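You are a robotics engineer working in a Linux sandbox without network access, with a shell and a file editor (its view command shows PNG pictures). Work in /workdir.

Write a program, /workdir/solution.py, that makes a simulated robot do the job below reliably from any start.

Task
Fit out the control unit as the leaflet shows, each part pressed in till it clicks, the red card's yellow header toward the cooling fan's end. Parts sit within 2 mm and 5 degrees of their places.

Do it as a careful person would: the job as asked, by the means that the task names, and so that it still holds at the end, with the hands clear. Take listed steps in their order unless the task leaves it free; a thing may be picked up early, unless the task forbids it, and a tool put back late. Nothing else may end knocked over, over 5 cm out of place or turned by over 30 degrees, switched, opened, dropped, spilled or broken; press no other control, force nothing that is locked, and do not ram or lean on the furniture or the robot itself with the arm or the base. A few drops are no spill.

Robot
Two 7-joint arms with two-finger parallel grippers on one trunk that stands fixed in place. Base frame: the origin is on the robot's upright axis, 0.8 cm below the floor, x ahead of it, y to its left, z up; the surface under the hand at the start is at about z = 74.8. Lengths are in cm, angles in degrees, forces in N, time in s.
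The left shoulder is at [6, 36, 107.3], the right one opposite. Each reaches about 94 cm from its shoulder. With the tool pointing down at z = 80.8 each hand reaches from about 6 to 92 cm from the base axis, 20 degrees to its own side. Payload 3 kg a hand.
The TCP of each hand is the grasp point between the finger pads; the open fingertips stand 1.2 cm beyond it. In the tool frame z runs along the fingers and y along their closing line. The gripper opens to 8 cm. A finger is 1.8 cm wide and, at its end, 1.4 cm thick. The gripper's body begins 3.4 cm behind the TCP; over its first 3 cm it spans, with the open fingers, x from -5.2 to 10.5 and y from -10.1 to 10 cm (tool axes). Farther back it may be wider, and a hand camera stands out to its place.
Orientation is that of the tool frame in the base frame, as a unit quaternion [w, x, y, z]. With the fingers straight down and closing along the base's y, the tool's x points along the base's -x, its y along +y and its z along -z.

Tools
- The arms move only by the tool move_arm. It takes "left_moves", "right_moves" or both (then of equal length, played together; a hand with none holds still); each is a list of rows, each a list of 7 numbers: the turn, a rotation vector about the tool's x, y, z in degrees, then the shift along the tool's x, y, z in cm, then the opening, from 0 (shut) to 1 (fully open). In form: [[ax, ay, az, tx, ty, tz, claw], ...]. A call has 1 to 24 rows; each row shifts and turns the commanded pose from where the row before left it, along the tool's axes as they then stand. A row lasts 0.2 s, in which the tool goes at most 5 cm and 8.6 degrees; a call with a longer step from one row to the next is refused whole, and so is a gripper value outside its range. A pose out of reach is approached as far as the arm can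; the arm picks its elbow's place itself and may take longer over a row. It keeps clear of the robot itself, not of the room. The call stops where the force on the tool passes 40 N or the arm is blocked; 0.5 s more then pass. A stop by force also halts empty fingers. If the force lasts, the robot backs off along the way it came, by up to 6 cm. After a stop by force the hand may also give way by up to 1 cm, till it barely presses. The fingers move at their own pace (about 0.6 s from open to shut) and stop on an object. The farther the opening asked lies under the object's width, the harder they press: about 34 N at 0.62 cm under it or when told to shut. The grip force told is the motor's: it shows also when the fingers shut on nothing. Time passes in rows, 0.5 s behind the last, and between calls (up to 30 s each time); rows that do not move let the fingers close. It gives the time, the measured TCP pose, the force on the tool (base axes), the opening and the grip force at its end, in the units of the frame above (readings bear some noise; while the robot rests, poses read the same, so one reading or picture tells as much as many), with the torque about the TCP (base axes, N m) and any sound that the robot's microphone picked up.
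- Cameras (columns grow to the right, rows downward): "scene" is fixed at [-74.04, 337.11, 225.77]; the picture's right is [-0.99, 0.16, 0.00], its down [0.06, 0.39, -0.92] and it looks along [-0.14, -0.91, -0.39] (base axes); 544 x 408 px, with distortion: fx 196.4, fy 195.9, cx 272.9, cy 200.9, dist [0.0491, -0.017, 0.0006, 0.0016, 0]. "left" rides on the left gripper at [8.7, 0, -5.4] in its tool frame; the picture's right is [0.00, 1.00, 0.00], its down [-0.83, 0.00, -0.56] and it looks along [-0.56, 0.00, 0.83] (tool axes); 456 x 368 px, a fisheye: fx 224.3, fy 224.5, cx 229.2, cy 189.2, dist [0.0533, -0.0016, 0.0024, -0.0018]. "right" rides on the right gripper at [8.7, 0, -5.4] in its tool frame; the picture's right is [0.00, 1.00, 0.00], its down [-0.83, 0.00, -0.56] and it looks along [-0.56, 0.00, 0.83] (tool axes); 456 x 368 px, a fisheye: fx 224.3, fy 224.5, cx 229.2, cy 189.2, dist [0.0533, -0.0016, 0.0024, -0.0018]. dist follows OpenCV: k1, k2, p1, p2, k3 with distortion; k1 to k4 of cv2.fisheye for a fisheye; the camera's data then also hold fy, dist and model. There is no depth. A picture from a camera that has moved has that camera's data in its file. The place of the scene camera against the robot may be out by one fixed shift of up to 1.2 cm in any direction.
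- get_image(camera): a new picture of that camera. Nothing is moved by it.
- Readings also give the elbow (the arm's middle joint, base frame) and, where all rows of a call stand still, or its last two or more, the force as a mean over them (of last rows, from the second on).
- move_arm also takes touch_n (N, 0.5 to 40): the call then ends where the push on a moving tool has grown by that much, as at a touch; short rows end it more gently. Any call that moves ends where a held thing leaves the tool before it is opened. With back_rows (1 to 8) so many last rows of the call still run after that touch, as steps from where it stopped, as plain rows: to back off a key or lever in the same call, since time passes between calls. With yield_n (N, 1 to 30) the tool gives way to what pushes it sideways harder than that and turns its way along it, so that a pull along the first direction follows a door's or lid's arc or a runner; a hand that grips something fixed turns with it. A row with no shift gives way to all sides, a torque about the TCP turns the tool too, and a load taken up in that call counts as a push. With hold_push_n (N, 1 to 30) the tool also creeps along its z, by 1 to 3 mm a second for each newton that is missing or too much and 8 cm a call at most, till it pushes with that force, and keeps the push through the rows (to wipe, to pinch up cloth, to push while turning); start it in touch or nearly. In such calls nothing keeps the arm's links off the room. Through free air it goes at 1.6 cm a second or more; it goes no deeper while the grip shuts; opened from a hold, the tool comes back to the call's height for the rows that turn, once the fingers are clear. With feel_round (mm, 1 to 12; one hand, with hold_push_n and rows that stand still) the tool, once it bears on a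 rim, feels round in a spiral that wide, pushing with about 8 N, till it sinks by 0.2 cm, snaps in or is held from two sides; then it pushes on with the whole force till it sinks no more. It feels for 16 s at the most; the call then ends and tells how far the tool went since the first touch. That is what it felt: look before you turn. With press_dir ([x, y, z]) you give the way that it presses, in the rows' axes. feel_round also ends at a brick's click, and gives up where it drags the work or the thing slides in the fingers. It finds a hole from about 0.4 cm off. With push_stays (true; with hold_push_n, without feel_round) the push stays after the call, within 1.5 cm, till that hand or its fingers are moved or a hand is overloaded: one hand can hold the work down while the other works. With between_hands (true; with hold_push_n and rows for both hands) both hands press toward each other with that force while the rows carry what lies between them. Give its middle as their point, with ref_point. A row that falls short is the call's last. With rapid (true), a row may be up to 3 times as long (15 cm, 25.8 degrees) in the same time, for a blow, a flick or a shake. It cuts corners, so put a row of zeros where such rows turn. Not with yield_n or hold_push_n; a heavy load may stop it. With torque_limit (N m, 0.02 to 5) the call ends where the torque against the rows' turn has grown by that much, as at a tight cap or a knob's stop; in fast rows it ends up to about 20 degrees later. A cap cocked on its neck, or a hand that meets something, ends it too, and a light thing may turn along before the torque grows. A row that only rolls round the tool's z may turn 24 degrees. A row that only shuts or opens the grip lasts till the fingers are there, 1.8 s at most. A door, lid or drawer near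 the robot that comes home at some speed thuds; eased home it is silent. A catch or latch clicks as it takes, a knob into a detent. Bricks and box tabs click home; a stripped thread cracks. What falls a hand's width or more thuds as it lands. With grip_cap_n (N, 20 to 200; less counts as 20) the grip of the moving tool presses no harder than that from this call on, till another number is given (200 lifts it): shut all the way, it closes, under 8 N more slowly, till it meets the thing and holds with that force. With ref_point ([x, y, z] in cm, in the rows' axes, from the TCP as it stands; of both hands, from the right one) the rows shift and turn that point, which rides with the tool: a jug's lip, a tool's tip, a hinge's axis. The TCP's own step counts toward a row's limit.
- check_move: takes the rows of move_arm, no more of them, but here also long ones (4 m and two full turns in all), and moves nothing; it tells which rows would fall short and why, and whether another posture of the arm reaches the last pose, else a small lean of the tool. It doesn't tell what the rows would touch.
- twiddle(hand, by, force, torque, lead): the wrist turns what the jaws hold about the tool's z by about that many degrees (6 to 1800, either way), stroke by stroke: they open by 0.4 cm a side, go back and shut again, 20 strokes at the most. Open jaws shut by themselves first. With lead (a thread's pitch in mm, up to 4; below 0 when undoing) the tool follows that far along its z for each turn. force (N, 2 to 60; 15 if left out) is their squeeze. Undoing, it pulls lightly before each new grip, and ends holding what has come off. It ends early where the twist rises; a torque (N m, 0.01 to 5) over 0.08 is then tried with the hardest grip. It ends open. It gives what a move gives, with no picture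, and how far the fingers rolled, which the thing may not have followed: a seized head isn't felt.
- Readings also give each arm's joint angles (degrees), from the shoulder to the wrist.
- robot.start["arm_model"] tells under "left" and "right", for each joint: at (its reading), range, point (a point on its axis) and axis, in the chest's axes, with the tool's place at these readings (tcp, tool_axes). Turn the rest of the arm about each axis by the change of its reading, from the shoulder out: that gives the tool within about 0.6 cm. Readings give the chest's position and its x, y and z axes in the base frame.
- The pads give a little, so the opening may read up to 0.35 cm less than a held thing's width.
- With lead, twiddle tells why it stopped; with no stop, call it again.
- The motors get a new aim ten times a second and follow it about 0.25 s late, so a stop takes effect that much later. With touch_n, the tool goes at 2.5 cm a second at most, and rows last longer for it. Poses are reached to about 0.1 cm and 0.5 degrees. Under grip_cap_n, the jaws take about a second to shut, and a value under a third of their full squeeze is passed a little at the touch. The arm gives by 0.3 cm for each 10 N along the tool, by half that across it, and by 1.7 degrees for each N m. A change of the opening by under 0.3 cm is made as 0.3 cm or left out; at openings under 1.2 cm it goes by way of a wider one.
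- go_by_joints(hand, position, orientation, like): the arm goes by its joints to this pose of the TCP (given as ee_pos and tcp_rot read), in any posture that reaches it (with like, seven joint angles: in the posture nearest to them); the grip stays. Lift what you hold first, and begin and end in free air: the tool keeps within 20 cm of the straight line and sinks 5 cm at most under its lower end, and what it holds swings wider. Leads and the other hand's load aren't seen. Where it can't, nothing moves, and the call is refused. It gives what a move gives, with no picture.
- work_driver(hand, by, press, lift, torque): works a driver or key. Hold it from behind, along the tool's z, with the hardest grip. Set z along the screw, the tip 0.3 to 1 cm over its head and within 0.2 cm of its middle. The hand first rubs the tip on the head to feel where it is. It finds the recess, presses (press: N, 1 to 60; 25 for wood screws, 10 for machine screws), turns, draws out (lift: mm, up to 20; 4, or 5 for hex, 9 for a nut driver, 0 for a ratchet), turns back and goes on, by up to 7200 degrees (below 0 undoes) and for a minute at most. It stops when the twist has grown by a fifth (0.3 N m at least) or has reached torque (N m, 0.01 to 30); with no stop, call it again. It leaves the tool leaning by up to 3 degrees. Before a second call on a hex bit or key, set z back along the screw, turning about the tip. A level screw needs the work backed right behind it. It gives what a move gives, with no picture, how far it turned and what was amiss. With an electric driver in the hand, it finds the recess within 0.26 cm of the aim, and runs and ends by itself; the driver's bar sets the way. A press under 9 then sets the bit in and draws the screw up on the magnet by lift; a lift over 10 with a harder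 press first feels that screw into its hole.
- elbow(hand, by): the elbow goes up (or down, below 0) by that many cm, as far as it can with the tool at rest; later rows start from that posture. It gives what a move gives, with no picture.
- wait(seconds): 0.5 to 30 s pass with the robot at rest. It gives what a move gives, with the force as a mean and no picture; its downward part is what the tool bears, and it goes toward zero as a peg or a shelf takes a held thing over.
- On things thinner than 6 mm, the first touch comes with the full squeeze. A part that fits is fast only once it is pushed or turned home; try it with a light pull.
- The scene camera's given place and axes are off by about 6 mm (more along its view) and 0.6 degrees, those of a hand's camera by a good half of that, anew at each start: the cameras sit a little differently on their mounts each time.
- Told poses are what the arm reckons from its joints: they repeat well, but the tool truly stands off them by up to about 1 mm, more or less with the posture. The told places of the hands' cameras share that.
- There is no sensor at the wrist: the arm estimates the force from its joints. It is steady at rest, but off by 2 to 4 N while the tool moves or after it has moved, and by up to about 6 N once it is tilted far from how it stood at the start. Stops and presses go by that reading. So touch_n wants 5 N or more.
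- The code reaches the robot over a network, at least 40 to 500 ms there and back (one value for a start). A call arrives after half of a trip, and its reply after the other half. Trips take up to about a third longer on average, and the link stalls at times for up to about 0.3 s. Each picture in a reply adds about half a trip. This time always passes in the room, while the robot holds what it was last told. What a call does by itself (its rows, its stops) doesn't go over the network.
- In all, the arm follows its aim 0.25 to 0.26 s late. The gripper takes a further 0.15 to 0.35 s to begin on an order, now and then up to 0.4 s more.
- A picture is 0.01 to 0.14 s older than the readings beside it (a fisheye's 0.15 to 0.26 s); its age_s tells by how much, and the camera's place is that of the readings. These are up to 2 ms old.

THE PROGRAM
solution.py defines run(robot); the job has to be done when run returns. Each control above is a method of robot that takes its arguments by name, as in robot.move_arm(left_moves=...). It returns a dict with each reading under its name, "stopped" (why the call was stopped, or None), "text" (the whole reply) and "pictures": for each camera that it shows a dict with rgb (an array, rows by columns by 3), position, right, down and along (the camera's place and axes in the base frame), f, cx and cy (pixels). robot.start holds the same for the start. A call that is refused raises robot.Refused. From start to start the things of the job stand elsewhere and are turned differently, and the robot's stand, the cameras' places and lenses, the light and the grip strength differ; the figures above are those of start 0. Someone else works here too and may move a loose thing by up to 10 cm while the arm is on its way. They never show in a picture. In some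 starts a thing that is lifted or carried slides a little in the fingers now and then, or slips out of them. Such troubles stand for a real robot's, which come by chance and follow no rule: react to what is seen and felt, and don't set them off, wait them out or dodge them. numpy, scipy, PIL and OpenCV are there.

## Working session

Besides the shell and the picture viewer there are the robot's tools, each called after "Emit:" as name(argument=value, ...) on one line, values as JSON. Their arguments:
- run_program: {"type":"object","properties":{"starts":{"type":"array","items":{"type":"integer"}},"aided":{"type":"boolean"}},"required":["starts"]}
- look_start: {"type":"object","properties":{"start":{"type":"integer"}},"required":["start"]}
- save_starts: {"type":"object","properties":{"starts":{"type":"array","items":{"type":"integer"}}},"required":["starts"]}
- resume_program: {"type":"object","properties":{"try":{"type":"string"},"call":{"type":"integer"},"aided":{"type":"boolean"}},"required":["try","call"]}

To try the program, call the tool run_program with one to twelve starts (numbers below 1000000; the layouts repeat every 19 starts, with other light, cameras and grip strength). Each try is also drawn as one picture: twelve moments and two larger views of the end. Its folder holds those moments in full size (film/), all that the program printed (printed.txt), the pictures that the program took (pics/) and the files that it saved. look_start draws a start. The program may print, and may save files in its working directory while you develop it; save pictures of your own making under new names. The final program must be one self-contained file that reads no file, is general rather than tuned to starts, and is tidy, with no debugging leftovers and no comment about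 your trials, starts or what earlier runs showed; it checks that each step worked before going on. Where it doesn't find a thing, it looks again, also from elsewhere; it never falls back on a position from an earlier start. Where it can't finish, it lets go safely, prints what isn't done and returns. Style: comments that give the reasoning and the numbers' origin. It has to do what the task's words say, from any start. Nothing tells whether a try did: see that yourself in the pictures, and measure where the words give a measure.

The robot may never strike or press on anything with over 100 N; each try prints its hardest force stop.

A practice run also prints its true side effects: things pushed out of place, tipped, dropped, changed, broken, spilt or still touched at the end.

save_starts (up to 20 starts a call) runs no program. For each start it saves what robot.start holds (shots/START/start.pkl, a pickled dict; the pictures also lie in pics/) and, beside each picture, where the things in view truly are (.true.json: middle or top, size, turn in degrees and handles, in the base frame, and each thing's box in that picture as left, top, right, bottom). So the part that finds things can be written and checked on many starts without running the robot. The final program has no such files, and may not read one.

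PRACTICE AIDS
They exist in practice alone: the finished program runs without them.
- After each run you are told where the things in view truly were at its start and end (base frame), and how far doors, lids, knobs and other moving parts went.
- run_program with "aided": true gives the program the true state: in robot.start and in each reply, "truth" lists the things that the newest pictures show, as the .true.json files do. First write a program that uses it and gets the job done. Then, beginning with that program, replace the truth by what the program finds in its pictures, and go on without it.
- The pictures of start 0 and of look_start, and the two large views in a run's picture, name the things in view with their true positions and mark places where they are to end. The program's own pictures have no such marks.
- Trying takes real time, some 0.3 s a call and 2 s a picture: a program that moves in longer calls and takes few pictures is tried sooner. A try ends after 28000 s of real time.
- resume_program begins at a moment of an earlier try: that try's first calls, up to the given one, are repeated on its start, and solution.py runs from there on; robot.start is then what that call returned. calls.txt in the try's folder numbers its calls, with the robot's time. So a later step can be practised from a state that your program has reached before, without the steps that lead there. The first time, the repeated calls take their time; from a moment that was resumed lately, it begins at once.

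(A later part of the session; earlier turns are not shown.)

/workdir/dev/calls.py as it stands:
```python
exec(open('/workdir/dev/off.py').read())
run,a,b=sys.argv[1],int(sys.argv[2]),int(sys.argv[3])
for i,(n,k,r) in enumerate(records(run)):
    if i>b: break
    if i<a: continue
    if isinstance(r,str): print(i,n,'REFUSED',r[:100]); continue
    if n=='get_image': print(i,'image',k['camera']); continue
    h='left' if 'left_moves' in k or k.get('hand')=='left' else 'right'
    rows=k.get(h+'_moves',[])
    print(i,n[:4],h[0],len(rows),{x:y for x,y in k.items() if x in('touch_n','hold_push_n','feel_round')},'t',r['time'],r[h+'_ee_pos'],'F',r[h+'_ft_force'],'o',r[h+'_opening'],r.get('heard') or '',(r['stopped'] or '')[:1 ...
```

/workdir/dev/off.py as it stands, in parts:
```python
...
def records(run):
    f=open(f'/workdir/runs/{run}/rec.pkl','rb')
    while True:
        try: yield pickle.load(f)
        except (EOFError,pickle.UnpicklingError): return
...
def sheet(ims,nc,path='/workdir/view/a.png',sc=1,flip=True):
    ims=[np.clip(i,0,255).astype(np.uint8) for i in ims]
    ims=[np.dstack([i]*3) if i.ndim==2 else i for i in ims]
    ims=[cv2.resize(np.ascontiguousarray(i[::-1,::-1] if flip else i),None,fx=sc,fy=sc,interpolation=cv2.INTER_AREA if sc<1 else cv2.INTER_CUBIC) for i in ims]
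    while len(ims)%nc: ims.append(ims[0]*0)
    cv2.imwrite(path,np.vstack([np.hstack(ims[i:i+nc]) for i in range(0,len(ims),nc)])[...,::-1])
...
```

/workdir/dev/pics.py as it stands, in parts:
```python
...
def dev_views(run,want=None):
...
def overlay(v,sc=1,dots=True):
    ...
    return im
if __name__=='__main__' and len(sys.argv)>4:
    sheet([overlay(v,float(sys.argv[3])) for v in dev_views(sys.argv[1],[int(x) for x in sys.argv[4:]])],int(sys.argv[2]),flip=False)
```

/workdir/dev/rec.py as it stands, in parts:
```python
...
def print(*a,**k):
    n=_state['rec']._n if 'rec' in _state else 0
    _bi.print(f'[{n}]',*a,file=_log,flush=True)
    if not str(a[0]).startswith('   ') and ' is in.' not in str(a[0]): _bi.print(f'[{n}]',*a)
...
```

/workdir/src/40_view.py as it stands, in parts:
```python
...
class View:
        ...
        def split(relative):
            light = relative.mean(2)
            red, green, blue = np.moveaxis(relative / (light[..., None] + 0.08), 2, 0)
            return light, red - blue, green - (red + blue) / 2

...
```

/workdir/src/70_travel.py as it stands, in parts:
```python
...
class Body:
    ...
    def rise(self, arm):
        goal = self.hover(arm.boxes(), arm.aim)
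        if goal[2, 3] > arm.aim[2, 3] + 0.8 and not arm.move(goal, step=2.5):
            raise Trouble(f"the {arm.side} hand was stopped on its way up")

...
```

```bash
cd /workdir && python3 dev/pics.py 013_start0 3 1.3 48 53 63 65 71 78 && python3 - <<'E'
exec(open('/workdir/dev/off.py').read())
for i,(n,k,r) in enumerate(records('013_start0')):
    if i in(50,51,52): print(i,r['text'][:1200]); print()
    if i>52: break
E
```

```text
50 time: 102.8
left_ee_pos: [61.59, 43.64, 76.34]
left_tcp_rot: [0.001, 0.297, 0.955, 0.0]
left_ft_force: [-0.3, 0.9, -1.0]
left_torque: [0.03, 0.09, 0.1]
left_opening: 4.19
left_grasp_force: 0.1
left_joint angles: [-10.2, 33.9, 2.1, 122.7, -2.9, 23.4, -40.5]
left_elbow: [30.11, 40.0, 129.0]
right_ee_pos: [31.99, -53.99, 104.03]
right_tcp_rot: [0.0, -0.001, 1.0, 0.001]
right_ft_force: [0.8, 1.2, -0.1]
right_torque: [-0.17, 0.04, -0.06]
right_opening: 7.99
right_grasp_force: 0.1
right_joint angles: [-49.2, -42.4, 14.3, 160.6, 10.9, 61.5, -44.0]
right_elbow: [-2.49, -23.01, 136.0]
left joints allow a turn about the tool's z of: [200.0, -200.0]
chest position: [-0.0, -0.02, 107.3]
chest axes: [[1.0, 0.0, 0.0], [0.0, 1.0, 0.0], [0.0, 0.0, 1.0]]

51 time: 104.0
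left_ee_pos: [61.58, 43.65, 76.35]
left_tcp_rot: [0.001, 0.298, 0.954, 0.0]
left_ft_force: [-0.3, 1.6, -1.3]
left_mean force: [-0.61, 0.87, 0.15]
left_torque: [0.0, -0.05, 0.12]
left_opening: 2.97
left_grasp_force: 34.3
left_joint angles: [-10.2, 33.8, 2.1, 122.7, -2.9, 23.4, -40.5]
left_elbow: [30.11, 40.0, 129.0]
right_ee_pos: [32.0, -53.98, 104.03]
right_tcp_rot: [0.0, -0.001, 1.0, 0.001]
right_ft_force: [1.0, 0.5, -0.6]
right_mean force: [0.81, 1.24, -0.17]
right_torque: [-0.04, 0.11, -0.09]
right_opening: 7.99
right_grasp_force: 0.0
right_joint angles: [-49.2, -42.4, 14.3, 160.6, 10.9, 61.5, -44.0]
right_elbow: [-2.49, -23.01, 136.0]
left joints allow a turn about the tool's z of: [200.0, -200.0]
chest position: [-0.0, -0.02, 107.3]
chest axes: [[1.0, 0.0, 0.0], [0.0, 1.0, 0.0], [0.0, 0.0, 1.0]]
stops so far: 1, the hardest at 40 N
stopped in row 1 (left hand): the force on the tool passed its limit at 40 N (the readings are from after the stop); the commanded pose is now the measured one

52 time: 105.5
left_ee_pos: [61.53, 43.64, 84.12]
left_tcp_rot: [0.001, 0.297, 0.955, 0.0]
left_ft_force: [0.4, 1.6, -2.8]
left_torque: [-0.13, 0.0, 0.09]
left_opening: 2.9
left_grasp_force: 34.0
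left_joint angles: [-10.9, 23.2, 3.0, 125.1, -2.1, 31.8, -41.0]
left_elbow: [25.69, 39.39, 133.11]
right_ee_pos: [32.01, -53.97, 104.02]
right_tcp_rot: [-0.001, -0.001, 1.0, 0.001]
right_ft_force: [0.7, 1.0, -0.4]
right_torque: [-0.1, 0.07, -0.1]
right_opening: 7.99
right_grasp_force: 0.2
right_joint angles: [-49.2, -42.4, 14.3, 160.6, 10.9, 61.5, -44.0]
right_elbow: [-2.49, -23.01, 136.0]
left joints allow a turn about the tool's z of: [200.0, -200.0]
chest position: [0.01, -0.01, 107.3]
chest axes: [[1.0, 0.0, -0.0001], [0.0, 1.0, -0.0001], [0.0001, 0.0001, 1.0]]
stops so far: 1, the hardest at 40 N
```

View /workdir/view/a.png

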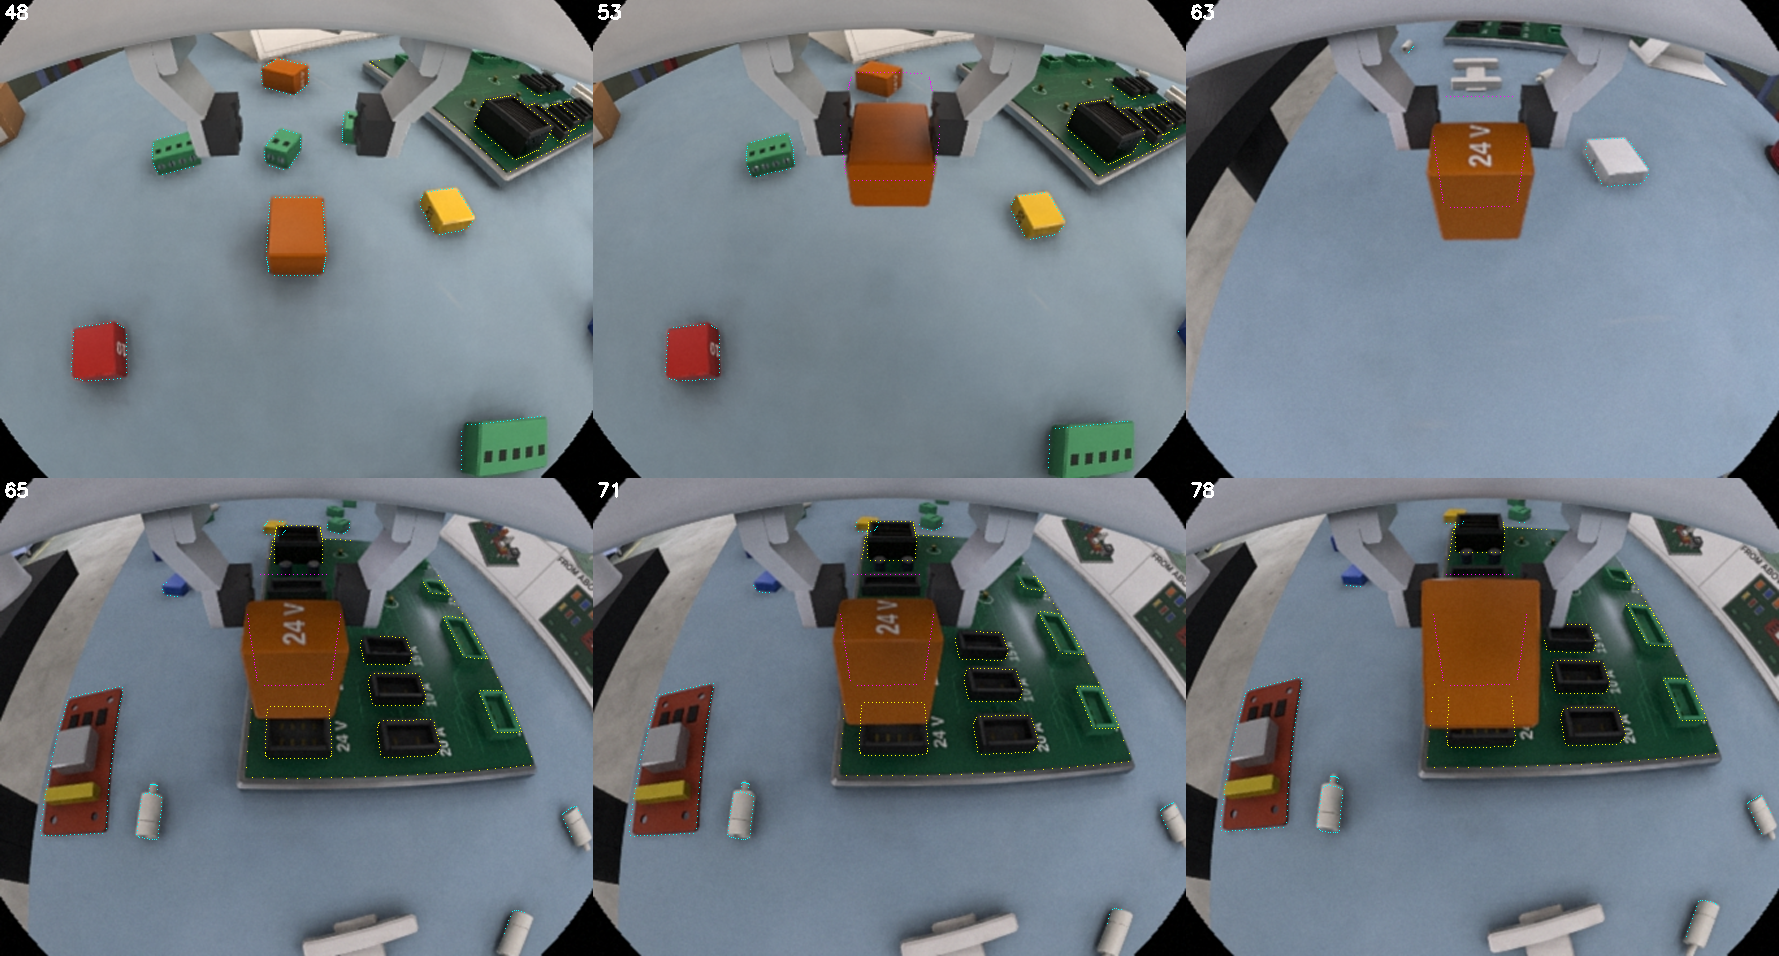

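```bash
cd /workdir && ls runs; for r in runs/013_start5 runs/013_start6 runs/013_start9; do echo == $r; grep -E "load (left|right) 0\.[0-4]|slipped|STOP|HEARD|REFUSED|missed|close_on|no way|FAILED|click|cpu" $r/log.txt | cut -c1-130; done
```

```text
002_start1
003_start0
004_start0
005_start0
006_start0
007_start0
008_start0
009_start0
009_start1
009_start10
009_start11
009_start2
009_start3
009_start4
009_start5
009_start6
009_start7
009_start8
009_start9
010_start1
011_start0
011_start10
011_start11
011_start2
011_start3
011_start4
011_start7
011_start8
012_start0
013_start0
013_start5
013_start6
013_start9
== runs/013_start5
[164]    close_on 0.0 4.09
[165] encoder module: the fingers missed the encoder module; looking again.
[183] encoder module: there is no way to move the board pillar; looking again.
[218] STOP stopped in row 6 (left hand): the held thing left the tool; the commanded pose is now the measured one
[219]    load left 0.03 [0. 0. 0.] [-0. -0.  0.]
[220] encoder module: the encoder module slipped out of the fingers; looking again.
[313]    load right 0.29 [ 0.07  0.01 -0.  ] [-0.   0.3  0. ]
[324] yellow fuse: the yellow fuse did not click in; looking again.
[325]    load right 0.29 [ 0.05  0.02 -0.  ] [-0.   0.2  0. ]
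[364] yellow fuse: there is no way to move the board pillar; looking again.
[432] HEARD thud
[432] STOP stopped in row 10 (right hand): the held thing left the tool; the commanded pose is now the measured one
[432] red fuse: the red fuse slipped out of the fingers; looking again.
[477] STOP stopped in row 4 (right hand): the held thing left the tool; the commanded pose is now the measured one
[477] red fuse: the red fuse slipped out of the fingers; looking again.
[494] red fuse: there is no way to move the board pillar; looking again.
[594]    load right 0.43 [0.04 0.02 0.06] [-0.  -0.9 -0. ]
[663]    load left 0.45 [-0.06  0.01 -0.12] [ 0.  -1.1  0. ]
[690] board pillar: there is no way to move the board pillar; looking again.
[715]    load right 0.43 [-0.01  0.03 -0.01] [ 0.   0.3 -0. ]
[848] HEARD thud, thud
[848] STOP stopped (right hand): the held thing left the tool; the commanded pose is now the measured one
[848] 2-way terminal block: the 2-way terminal block slipped out of the fingers; looking again.
[868] 2-way terminal block: there is no way to move the 2-way terminal block; looking again.
[886] 2-way terminal block: there is no way to move the 2-way terminal block; looking again.
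[901] 2-way terminal block: there is no way to move the 2-way terminal block; looking again.
[916] 2-way terminal block: there is no way to move the 2-way terminal block; looking again.
[931] 2-way terminal block: there is no way to move the 2-way terminal block; looking again.
[946] 2-way terminal block: there is no way to move the 2-way terminal block; looking again.
[961] 2-way terminal block: there is no way to move the 2-way terminal block; looking again.
[976] 2-way terminal block: there is no way to move the 2-way terminal block; looking again.
[991] 2-way terminal block: there is no way to move the 2-way terminal block; looking again.
[1006] 2-way terminal block: there is no way to move the 2-way terminal block; looking again.
[1021] 2-way terminal block: there is no way to move the 2-way terminal block; looking again.
[1036] 2-way terminal block: there is no way to move the 2-way terminal block; looking again.
[1051] 2-way terminal block: there is no way to move the 2-way terminal block; looking again.
[1051] FAILED 2-way terminal block
[1084] cpu 262
== runs/013_start6
[278]    load left 0.25 [ 0.06  0.01 -0.  ] [-0.   0.3  0. ]
[298]    load left 0.3 [-0.03  0.01 -0.06] [ 0.  -0.5  0. ]
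[452] REFUSED go_by_joints it found no way there; nothing moved
[489] REFUSED go_by_joints it found no way there; nothing moved
[533] STOP stopped in row 17 (right hand): the held thing left the tool; the commanded pose is now the measured one
[533] 2-way terminal block: the 2-way terminal block slipped out of the fingers; looking again.
[549] FAILED 2-way terminal block
[584] cpu 50
== runs/013_start9
[52]    close_on 0.0 2.63
[53] orange relay: the fingers missed the orange relay; looking again.
[120] STOP stopped in row 12 (left hand): the held thing left the tool; the commanded pose is now the measured one
[120] blue relay: the blue relay slipped out of the fingers; looking again.
[186] REFUSED go_by_joints it found no way there; nothing moved
[519] STOP stopped in row 19 (right hand): the held thing left the tool; the commanded pose is now the measured one
[519] logic card: the logic card slipped out of the fingers; looking again.
[534] FAILED logic card
[677] cpu 88
```

```bash
cd /workdir && python3 dev/calls.py 013_start9 46 54; python3 dev/calls.py 013_start5 158 166; python3 dev/calls.py 013_start5 213 220;  python3 dev/calls.py 013_start5 426 432; python3 dev/calls.py 013_start5 473 477; python3 dev/calls.py 013_start5 836 848; python3 dev/calls.py 013_start6 100 104;  python3 dev/calls.py 013_start6 520 533; python3 dev/calls.py 013_start9 115 120;  python3 dev/calls.py 013_start9 513 519
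```

```text
46 move l 3 {} t 93.9 [77.15, 16.27, 88.35] F [-1.4, 1.0, 1.3] o 8.01  
47 image left
48 move l 22 {} t 99.8 [74.33, 15.12, 84.06] F [-1.2, -0.1, 1.0] o 3.78  
49 image left
50 move l 1 {} t 101.2 [74.31, 15.13, 84.05] F [-0.4, -0.8, 0.1] o 3.78  
51 move l 16 {'touch_n': 8} t 105.1 [74.29, 15.12, 76.32] F [-0.2, 0.4, 1.6] o 3.78  
52 move l 1 {} t 106.5 [74.34, 15.11, 76.36] F [0.3, 0.7, 2.0] o 0.0  
53 move l 1 {} t 107.8 [74.34, 15.11, 76.36] F [0.2, 0.8, 2.0] o 3.81  
54 move l 1 {} t 109.6 [74.33, 15.11, 76.38] F [0.1, 0.8, 2.5] o 7.95  
158 move r 11 {} t 334.3 [75.8, -34.52, 87.62] F [0.1, -0.2, -0.5] o 3.93  
159 image right
160 move r 17 {} t 339.3 [70.47, -38.67, 83.58] F [0.1, -1.0, -0.8] o 5.33  
161 image right
162 move r 1 {} t 340.4 [70.47, -38.68, 83.59] F [0.1, -0.7, -0.7] o 5.33  
163 move r 16 {'touch_n': 8} t 344.1 [70.48, -38.69, 75.91] F [1.1, -0.6, -0.7] o 5.33  
164 move r 1 {} t 345.5 [70.47, -38.69, 75.89] F [1.1, -0.7, -0.7] o 0.0  
165 move r 1 {} t 346.7 [70.48, -38.69, 75.89] F [1.1, -0.6, -0.8] o 5.27  
166 move l 1 {} t 348.4 [67.42, 4.25, 83.7] F [0.4, -2.0, 0.1] o 7.97  
213 move r 1 {} t 429.4 [41.99, -6.9, 87.75] F [-2.4, -0.7, -1.2] o 5.21  
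214 move r 4 {} t 430.8 [41.96, -14.84, 93.88] F [-3.3, -1.5, -0.1] o 5.21  
215 move r 18 {} t 435.0 [32.01, -53.96, 103.94] F [-1.0, -0.4, -2.1] o 5.21  
216 move l 15 {} t 438.6 [72.2, 42.77, 86.15] F [0.5, -2.1, -0.6] o 4.01  
217 image left
218 move l 12 {} t 440.6 [69.48, 23.88, 86.33] F [0.2, -0.3, 1.4] o 1.99  stopped in row 6 (left hand): the held thing left the tool; the commanded pose is now the measured one
219 image left
220 move l 18 {} t 449.3 [41.93, -4.11, 93.87] F [0.6, -2.8, 1.4] o 0.0  
426 move r 1 {} t 871.3 [41.83, -7.02, 88.63] F [-4.0, -2.3, -1.1] o 2.44  
427 move l 1 {} t 872.5 [41.82, -4.88, 87.52] F [-0.7, -2.8, 0.9] o 3.64  
428 move l 4 {} t 874.1 [41.78, 2.28, 94.5] F [-0.3, -1.1, 0.2] o 3.64  
429 move l 16 {} t 877.9 [31.96, 54.01, 103.87] F [0.8, -0.9, 0.0] o 3.64  
430 move r 10 {} t 880.5 [49.94, -41.71, 84.88] F [0.1, 0.2, 0.1] o 2.44  
431 image right
432 move r 14 {} t 883.3 [59.05, -4.59, 85.07] F [-0.7, -0.6, -1.1] o 0.0 thud stopped in row 10 (right hand): the held thing left the tool; the commanded pose is now the measured one
473 move l 4 {} t 955.6 [42.04, 3.59, 94.98] F [1.3, -2.4, 0.0] o 3.61  
474 move l 14 {} t 959.0 [32.01, 53.94, 103.99] F [-0.3, -0.4, 0.4] o 3.61  
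475 move r 11 {} t 961.9 [57.05, -43.05, 85.18] F [1.2, -1.0, -0.5] o 2.48  
476 image right
477 move r 14 {} t 963.7 [58.21, -32.28, 85.28] F [0.0, -1.9, -1.9] o 0.0  stopped in row 4 (right hand): the held thing left the tool; the commanded pose is now the measured one
836 move l 24 {} t 1695.5 [46.76, -1.66, 89.57] F [1.2, -1.4, -0.5] o 1.61  
837 move l 6 {} t 1697.3 [39.0, -7.66, 87.44] F [2.5, -3.1, 0.8] o 1.61  
838 move r 19 {} t 1702.1 [39.02, -18.28, 97.97] F [-2.9, -1.8, -1.0] o 2.83  
839 move r 3 {} t 1703.3 [38.89, -12.01, 91.59] F [-2.8, -0.5, -0.9] o 2.83  
840 move r 6 {'touch_n': 8} t 1705.2 [38.9, -9.79, 89.43] F [-3.6, -1.1, -0.1] o 2.83  
841 move r 1 {} t 1706.4 [38.99, -9.82, 89.42] F [-0.7, -0.8, -0.4] o 1.59  
842 move l 1 {} t 1707.6 [38.95, -7.64, 87.43] F [1.6, -1.1, -0.5] o 2.81  
843 move l 4 {} t 1709.1 [39.0, -0.58, 94.58] F [0.4, -0.4, -0.3] o 2.81  
844 move l 16 {} t 1712.9 [32.26, 54.01, 104.15] F [-0.6, -1.5, -0.1] o 2.81  
845 move r 24 {} t 1718.4 [51.96, -29.6, 85.05] F [1.2, -0.8, -1.1] o 1.59  
846 move r 1 {} t 1719.2 [51.94, -29.59, 85.06] F [1.1, -0.8, -1.2] o 1.59  
847 move r 2 {} t 1720.2 [51.94, -29.6, 90.07] F [0.3, 0.4, -1.0] o 1.59  
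848 go_b r 0 {} t 1721.6 [52.34, -26.98, 96.14] F [0.2, 0.4, -1.1] o 0.0 thud, thud stopped (right hand): the held thing left the tool; the commanded pose is now the measured one
100 move r 14 {'touch_n': 6} t 211.4 [65.86, 8.49, 80.1] F [0.0, -1.6, 1.0] o 2.82  stopped in row 9 (right hand): the force on the tool changed by as much as was asked; the commanded pose now l
101 move r 4 {'hold_push_n': 30, 'feel_round': 4} t 218.3 [65.74, 8.35, 79.56] F [2.0, -2.5, 1.5] o 2.82  stopped in row 4 (right hand): it sank and bears again, or is held from two sides; the commanded pose is now t
102 move r 4 {'hold_push_n': 30} t 219.7 [65.78, 8.37, 79.44] F [-12.2, -10.1, 26.5] o 2.82 snap 
103 move r 1 {} t 222.0 [65.78, 8.37, 79.44] F [-1.1, -2.9, 0.9] o 4.01  
104 move r 2 {} t 223.0 [65.74, 8.32, 81.24] F [-2.1, -2.3, -1.1] o 4.01  
520 move l 1 {} t 1131.1 [44.75, 37.19, 74.92] F [0.3, -0.1, 0.3] o 1.73  
521 move l 4 {} t 1132.5 [44.69, 37.15, 82.67] F [1.3, 0.6, 0.1] o 1.73  
522 image left
523 move l 21 {} t 1137.9 [39.02, 1.11, 86.39] F [0.1, 2.4, 0.9] o 1.73  
524 move r 18 {} t 1142.5 [39.06, -9.48, 96.09] F [-3.2, -4.3, -0.6] o 2.99  
525 move r 3 {} t 1143.7 [38.99, -3.11, 89.84] F [-0.8, -4.0, -0.1] o 2.99  
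526 move r 6 {'touch_n': 8} t 1145.5 [39.06, -0.94, 87.73] F [-2.4, -2.4, 0.6] o 2.99  
527 move r 1 {} t 1146.8 [39.04, -0.96, 87.74] F [-3.2, -2.5, 0.5] o 1.7  
528 move l 1 {} t 1148.0 [39.01, 1.15, 86.42] F [1.1, 0.6, -0.5] o 2.92  
529 move l 4 {} t 1149.4 [38.98, 8.28, 93.38] F [0.4, 1.8, 0.4] o 2.92  
530 move l 20 {} t 1154.0 [31.98, 53.96, 104.0] F [0.4, 0.4, 2.1] o 2.92  
531 move r 22 {} t 1159.2 [54.9, -32.65, 83.84] F [-0.7, 0.2, 2.1] o 1.7  
532 image right
533 move r 17 {} t 1163.4 [50.83, -0.28, 84.02] F [-1.5, -3.1, 0.5] o 0.0  stopped in row 17 (right hand): the held thing left the tool; the commanded pose is now the measured one
115 move l 1 {} t 229.7 [73.72, 34.76, 76.49] F [-0.9, -0.9, 0.3] o 2.55  
116 move l 4 {} t 231.2 [73.67, 34.74, 84.36] F [0.0, -0.1, 0.7] o 2.55  
117 image left
118 move r 1 {} t 232.9 [52.12, -14.07, 84.22] F [1.1, -0.3, -0.5] o 3.75  
119 move r 13 {} t 236.2 [32.06, -53.93, 103.91] F [1.5, 1.2, -1.6] o 3.75  
120 move l 16 {} t 239.2 [47.53, 11.4, 86.82] F [1.2, 0.5, 2.4] o 0.0  stopped in row 12 (left hand): the held thing left the tool; the commanded pose is now the measured one
513 image right
514 move r 1 {} t 1120.4 [63.51, -30.53, 84.11] F [-0.7, -0.3, 1.1] o 3.84  
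515 move r 15 {'touch_n': 8} t 1124.2 [63.56, -30.62, 76.72] F [1.3, 0.7, -0.4] o 3.84  
516 move r 1 {} t 1125.4 [63.54, -30.64, 76.72] F [1.3, 0.7, -0.3] o 2.52  
517 move r 4 {} t 1127.2 [63.52, -30.56, 84.7] F [1.3, 0.0, -1.1] o 2.52  
518 image right
519 move r 21 {} t 1131.9 [60.9, -1.67, 84.6] F [0.8, 0.2, 0.8] o 0.0  stopped in row 19 (right hand): the held thing left the tool; the commanded pose is now the measured one
```

```bash
cd /workdir && python3 - <<'E'
exec(open('/workdir/dev/off.py').read())
for i,(n,k,r) in enumerate(records('013_start6')):
    if i in(69,70,71,101,102,103,104,105,106,136,137,138): 
        h='right' if 'right_moves' in k else 'left'
        print(i,n,{a:(np.round(b,2).tolist()[:2] if 'moves' in a else b) for a,b in k.items()},len(k.get(h+'_moves',[])))
        t=r['text'].split('\n'); print('   ',[x for x in t if x.startswith(('time',h+'_ee',h+'_ft',h+'_mean',h+'_tcp'))], t[-2:] if 'chest' not in t[-1] else '')
    if i>138: break
E
```

```text
69 move_arm {'right_moves': [[0.0, 0.0, 0.0, 0.0, 0.0, 0.0, 0.0], [0.0, 0.0, 0.0, 0.0, 0.0, 0.0, 0.0]], 'hold_push_n': 30, 'press_dir': [-0.002820327157950322, 0.00021602505890683309, 0.9999959995359461], 'feel_round': 4} 4
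    ['time: 146.0', 'right_ee_pos: [66.46, 13.07, 79.27]', 'right_tcp_rot: [0.009, -0.65, 0.76, -0.008]', 'right_ft_force: [0.6, -0.8, 1.0]', 'right_mean force: [-0.27, -2.14, 9.63]'] ['heard: snap', 'stopped in row 4 (right hand): it sank and bears again, or is held from two sides; the commanded pose is now the measured one']
70 move_arm {'right_moves': [[0.0, 0.0, 0.0, 0.0, 0.0, 0.0, 0.5]]} 1
    ['time: 147.3', 'right_ee_pos: [66.45, 13.07, 79.26]', 'right_tcp_rot: [0.009, -0.65, 0.76, -0.008]', 'right_ft_force: [0.6, -1.2, 0.0]', 'right_mean force: [0.72, -1.0, 0.21]'] 
71 move_arm {'right_moves': [[0.0, -0.0, 0.0, -0.01, -0.04, -1.74, 0.5], [0.0, -0.0, 0.0, -0.01, -0.04, -1.74, 0.5]]} 2
    ['time: 148.3', 'right_ee_pos: [66.44, 13.07, 82.74]', 'right_tcp_rot: [0.009, -0.65, 0.76, -0.008]', 'right_ft_force: [0.1, -0.5, -1.8]'] 
101 move_arm {'right_moves': [[0.0, 0.0, 0.0, 0.0, 0.0, 0.0, 0.0], [0.0, 0.0, 0.0, 0.0, 0.0, 0.0, 0.0]], 'hold_push_n': 30, 'press_dir': [0.2601826127033099, 0.000989743656392983, 0.9655589202396582], 'feel_round': 4} 4
    ['time: 218.3', 'right_ee_pos: [65.74, 8.35, 79.56]', 'right_tcp_rot: [0.12, -0.651, 0.744, 0.09]', 'right_ft_force: [2.0, -2.5, 1.5]', 'right_mean force: [-1.98, -2.89, 8.42]'] ['chest axes: [[1.0, 0.0, -0.0002], [0.0, 1.0, -0.0001], [0.0002, 0.0001, 1.0]]', 'stopped in row 4 (right hand): it sank and bears again, or is held from two sides; the commanded pose is now the measured one']
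102 move_arm {'right_moves': [[0.0, 0.0, 0.0, 0.0, 0.0, 0.0, 0.0], [0.0, 0.0, 0.0, 0.0, 0.0, 0.0, 0.0]], 'hold_push_n': 30, 'press_dir': [0.295788213478797, 0.022323638753116742, 0.9549926638041999]} 4
    ['time: 219.7', 'right_ee_pos: [65.78, 8.37, 79.44]', 'right_tcp_rot: [0.118, -0.651, 0.744, 0.091]', 'right_ft_force: [-12.2, -10.1, 26.5]', 'right_mean force: [-8.54, -8.79, 17.83]'] ['chest axes: [[1.0, 0.0, 0.0008], [0.0, 1.0, 0.0002], [-0.0008, -0.0002, 1.0]]', 'heard: snap']
103 move_arm {'right_moves': [[0.0, 0.0, 0.0, 0.0, 0.0, 0.0, 0.5]]} 1
    ['time: 222.0', 'right_ee_pos: [65.78, 8.37, 79.44]', 'right_tcp_rot: [0.117, -0.651, 0.744, 0.092]', 'right_ft_force: [-1.1, -2.9, 0.9]', 'right_mean force: [-1.24, -3.01, 0.83]'] 
104 move_arm {'right_moves': [[0.0, 0.0, -0.0, -0.52, -0.03, -1.68, 0.5], [0.0, 0.0, -0.0, -0.52, -0.03, -1.68, 0.5]]} 2
    ['time: 223.0', 'right_ee_pos: [65.74, 8.32, 81.24]', 'right_tcp_rot: [0.118, -0.651, 0.744, 0.091]', 'right_ft_force: [-2.1, -2.3, -1.1]'] 
105 move_arm {'right_moves': [[0.0, 0.0, -0.0, -0.5, -0.03, -1.63, 0.5]]} 1
    ['time: 224.1', 'right_ee_pos: [65.71, 8.28, 82.95]', 'right_tcp_rot: [0.119, -0.651, 0.744, 0.091]', 'right_ft_force: [-2.0, -3.1, -1.9]'] 
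106 move_arm {'right_moves': [[0.0, 0.0, -0.0, 0.0, 0.0, 0.0, 0.5], [1.4, 1.51, 4.0, 3.36, 1.45, -2.36, 0.5]]} 19
    ['time: 228.5', 'right_ee_pos: [31.88, -53.97, 103.92]', 'right_tcp_rot: [0.001, 0.002, 1.0, 0.001]', 'right_ft_force: [0.0, -0.7, -1.0]'] 
136 move_arm {'right_moves': [[0.0, 0.0, 0.0, 0.0, 0.0, 0.0, 0.0], [0.0, 0.0, 0.0, 0.0, 0.0, 0.0, 0.0]], 'hold_push_n': 30, 'press_dir': [0.023598837737763834, 0.012415709518344387, 0.9996444092849132]} 4
    ['time: 297.0', 'right_ee_pos: [65.12, 3.98, 79.27]', 'right_tcp_rot: [0.013, -0.653, 0.758, 0.003]', 'right_ft_force: [-13.1, -9.3, 26.9]', 'right_mean force: [-8.75, -7.99, 18.07]'] ['chest axes: [[1.0, 0.0, 0.0008], [0.0, 1.0, 0.0002], [-0.0008, -0.0002, 1.0]]', 'heard: snap']
137 move_arm {'right_moves': [[0.0, 0.0, 0.0, 0.0, 0.0, 0.0, 0.5]]} 1
    ['time: 298.9', 'right_ee_pos: [65.12, 3.97, 79.27]', 'right_tcp_rot: [0.014, -0.653, 0.758, 0.004]', 'right_ft_force: [-2.3, -2.7, -0.8]', 'right_mean force: [-2.46, -2.68, -0.75]'] 
138 move_arm {'right_moves': [[0.0, 0.0, -0.0, -0.04, -0.02, -1.73, 0.5], [0.0, 0.0, -0.0, -0.04, -0.02, -1.73, 0.5]]} 2
    ['time: 299.9', 'right_ee_pos: [65.07, 3.84, 81.09]', 'right_tcp_rot: [0.013, -0.653, 0.758, 0.004]', 'right_ft_force: [-0.7, -1.5, -0.6]'] 
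```

```bash
cd /workdir
cat > dev/t30.py <<'E'
exec(open('/workdir/dev/pics.py').read().split("if __name__")[0])
ims=[]
for run,idx in (('013_start6',[265,278,280,298,180,182]),('013_start5',[313,315,594,663,217,219])):
    for v in dev_views(run,idx):
        im=overlay(v,2); ims.append(im[60:460,256:656].copy()); cv2.putText(ims[-1],run[-6:]+' %d'%v.index,(4,18),0,.6,(255,255,255),2)
sheet(ims,4,flip=False)
E
python3 dev/t30.py
```

```text
(no output)
```

View /workdir/view/a.png

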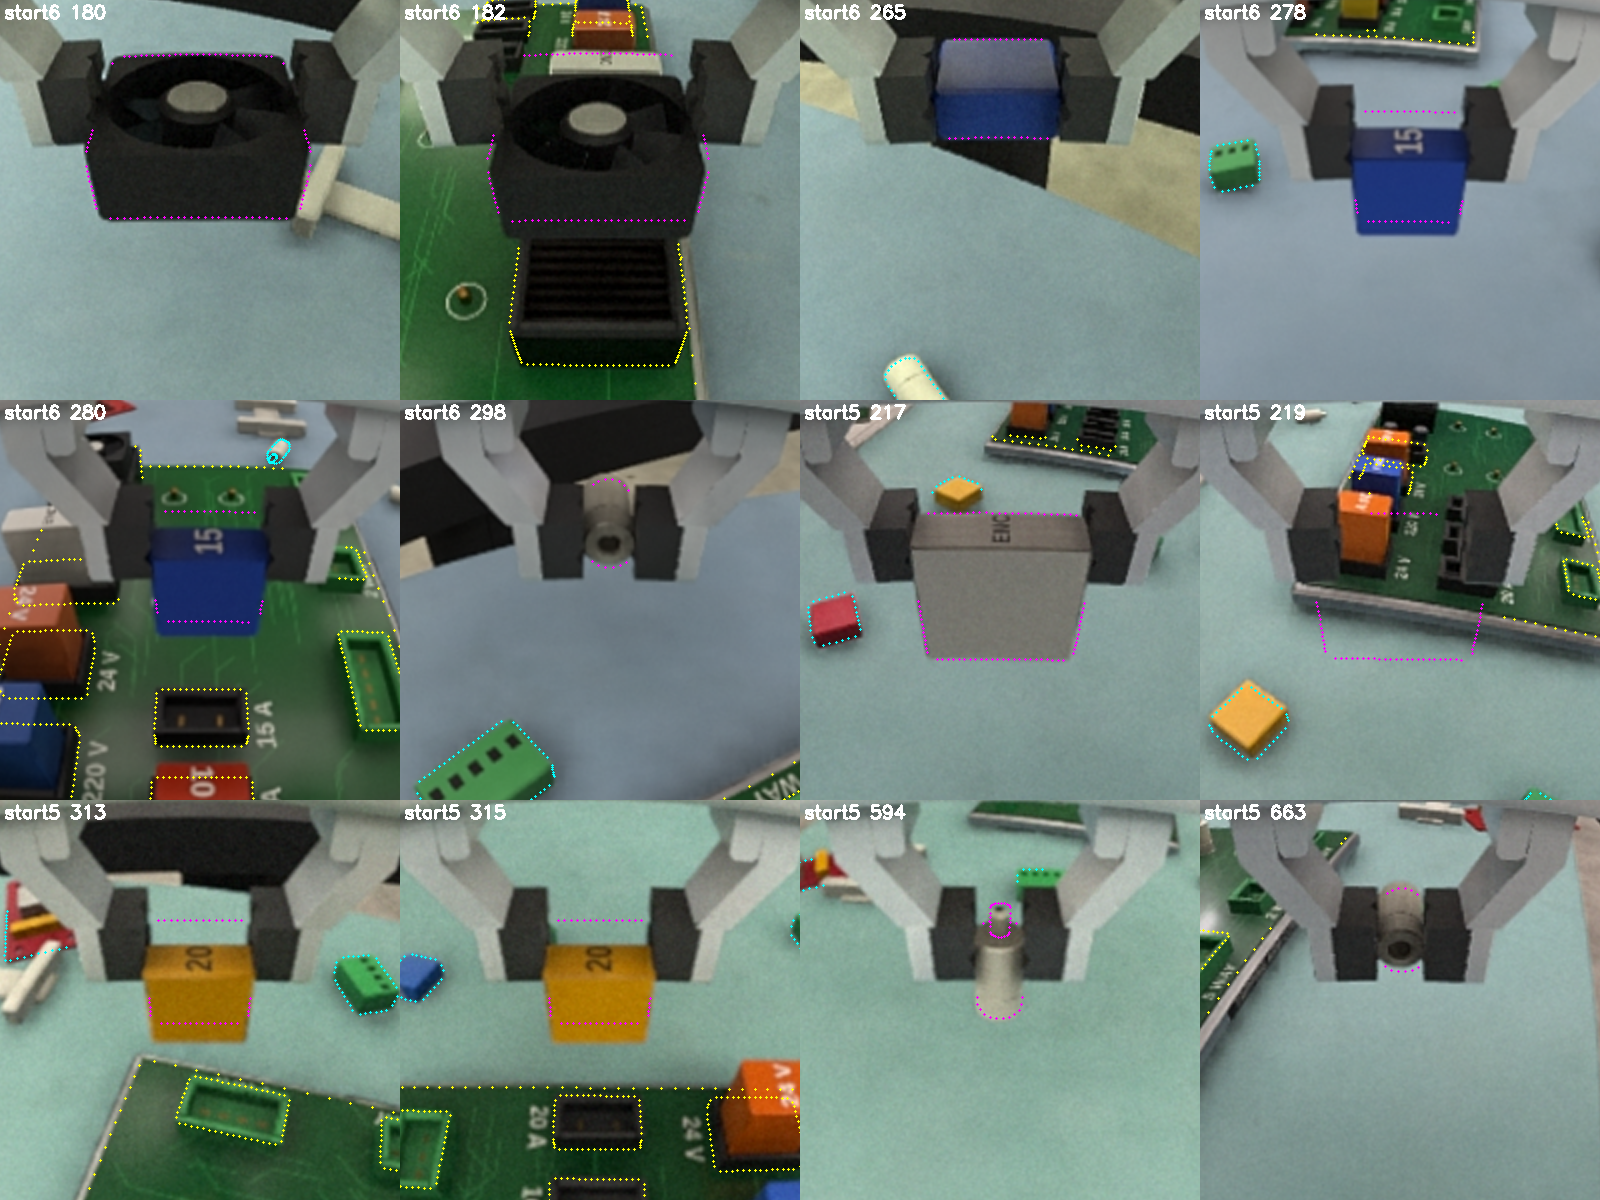

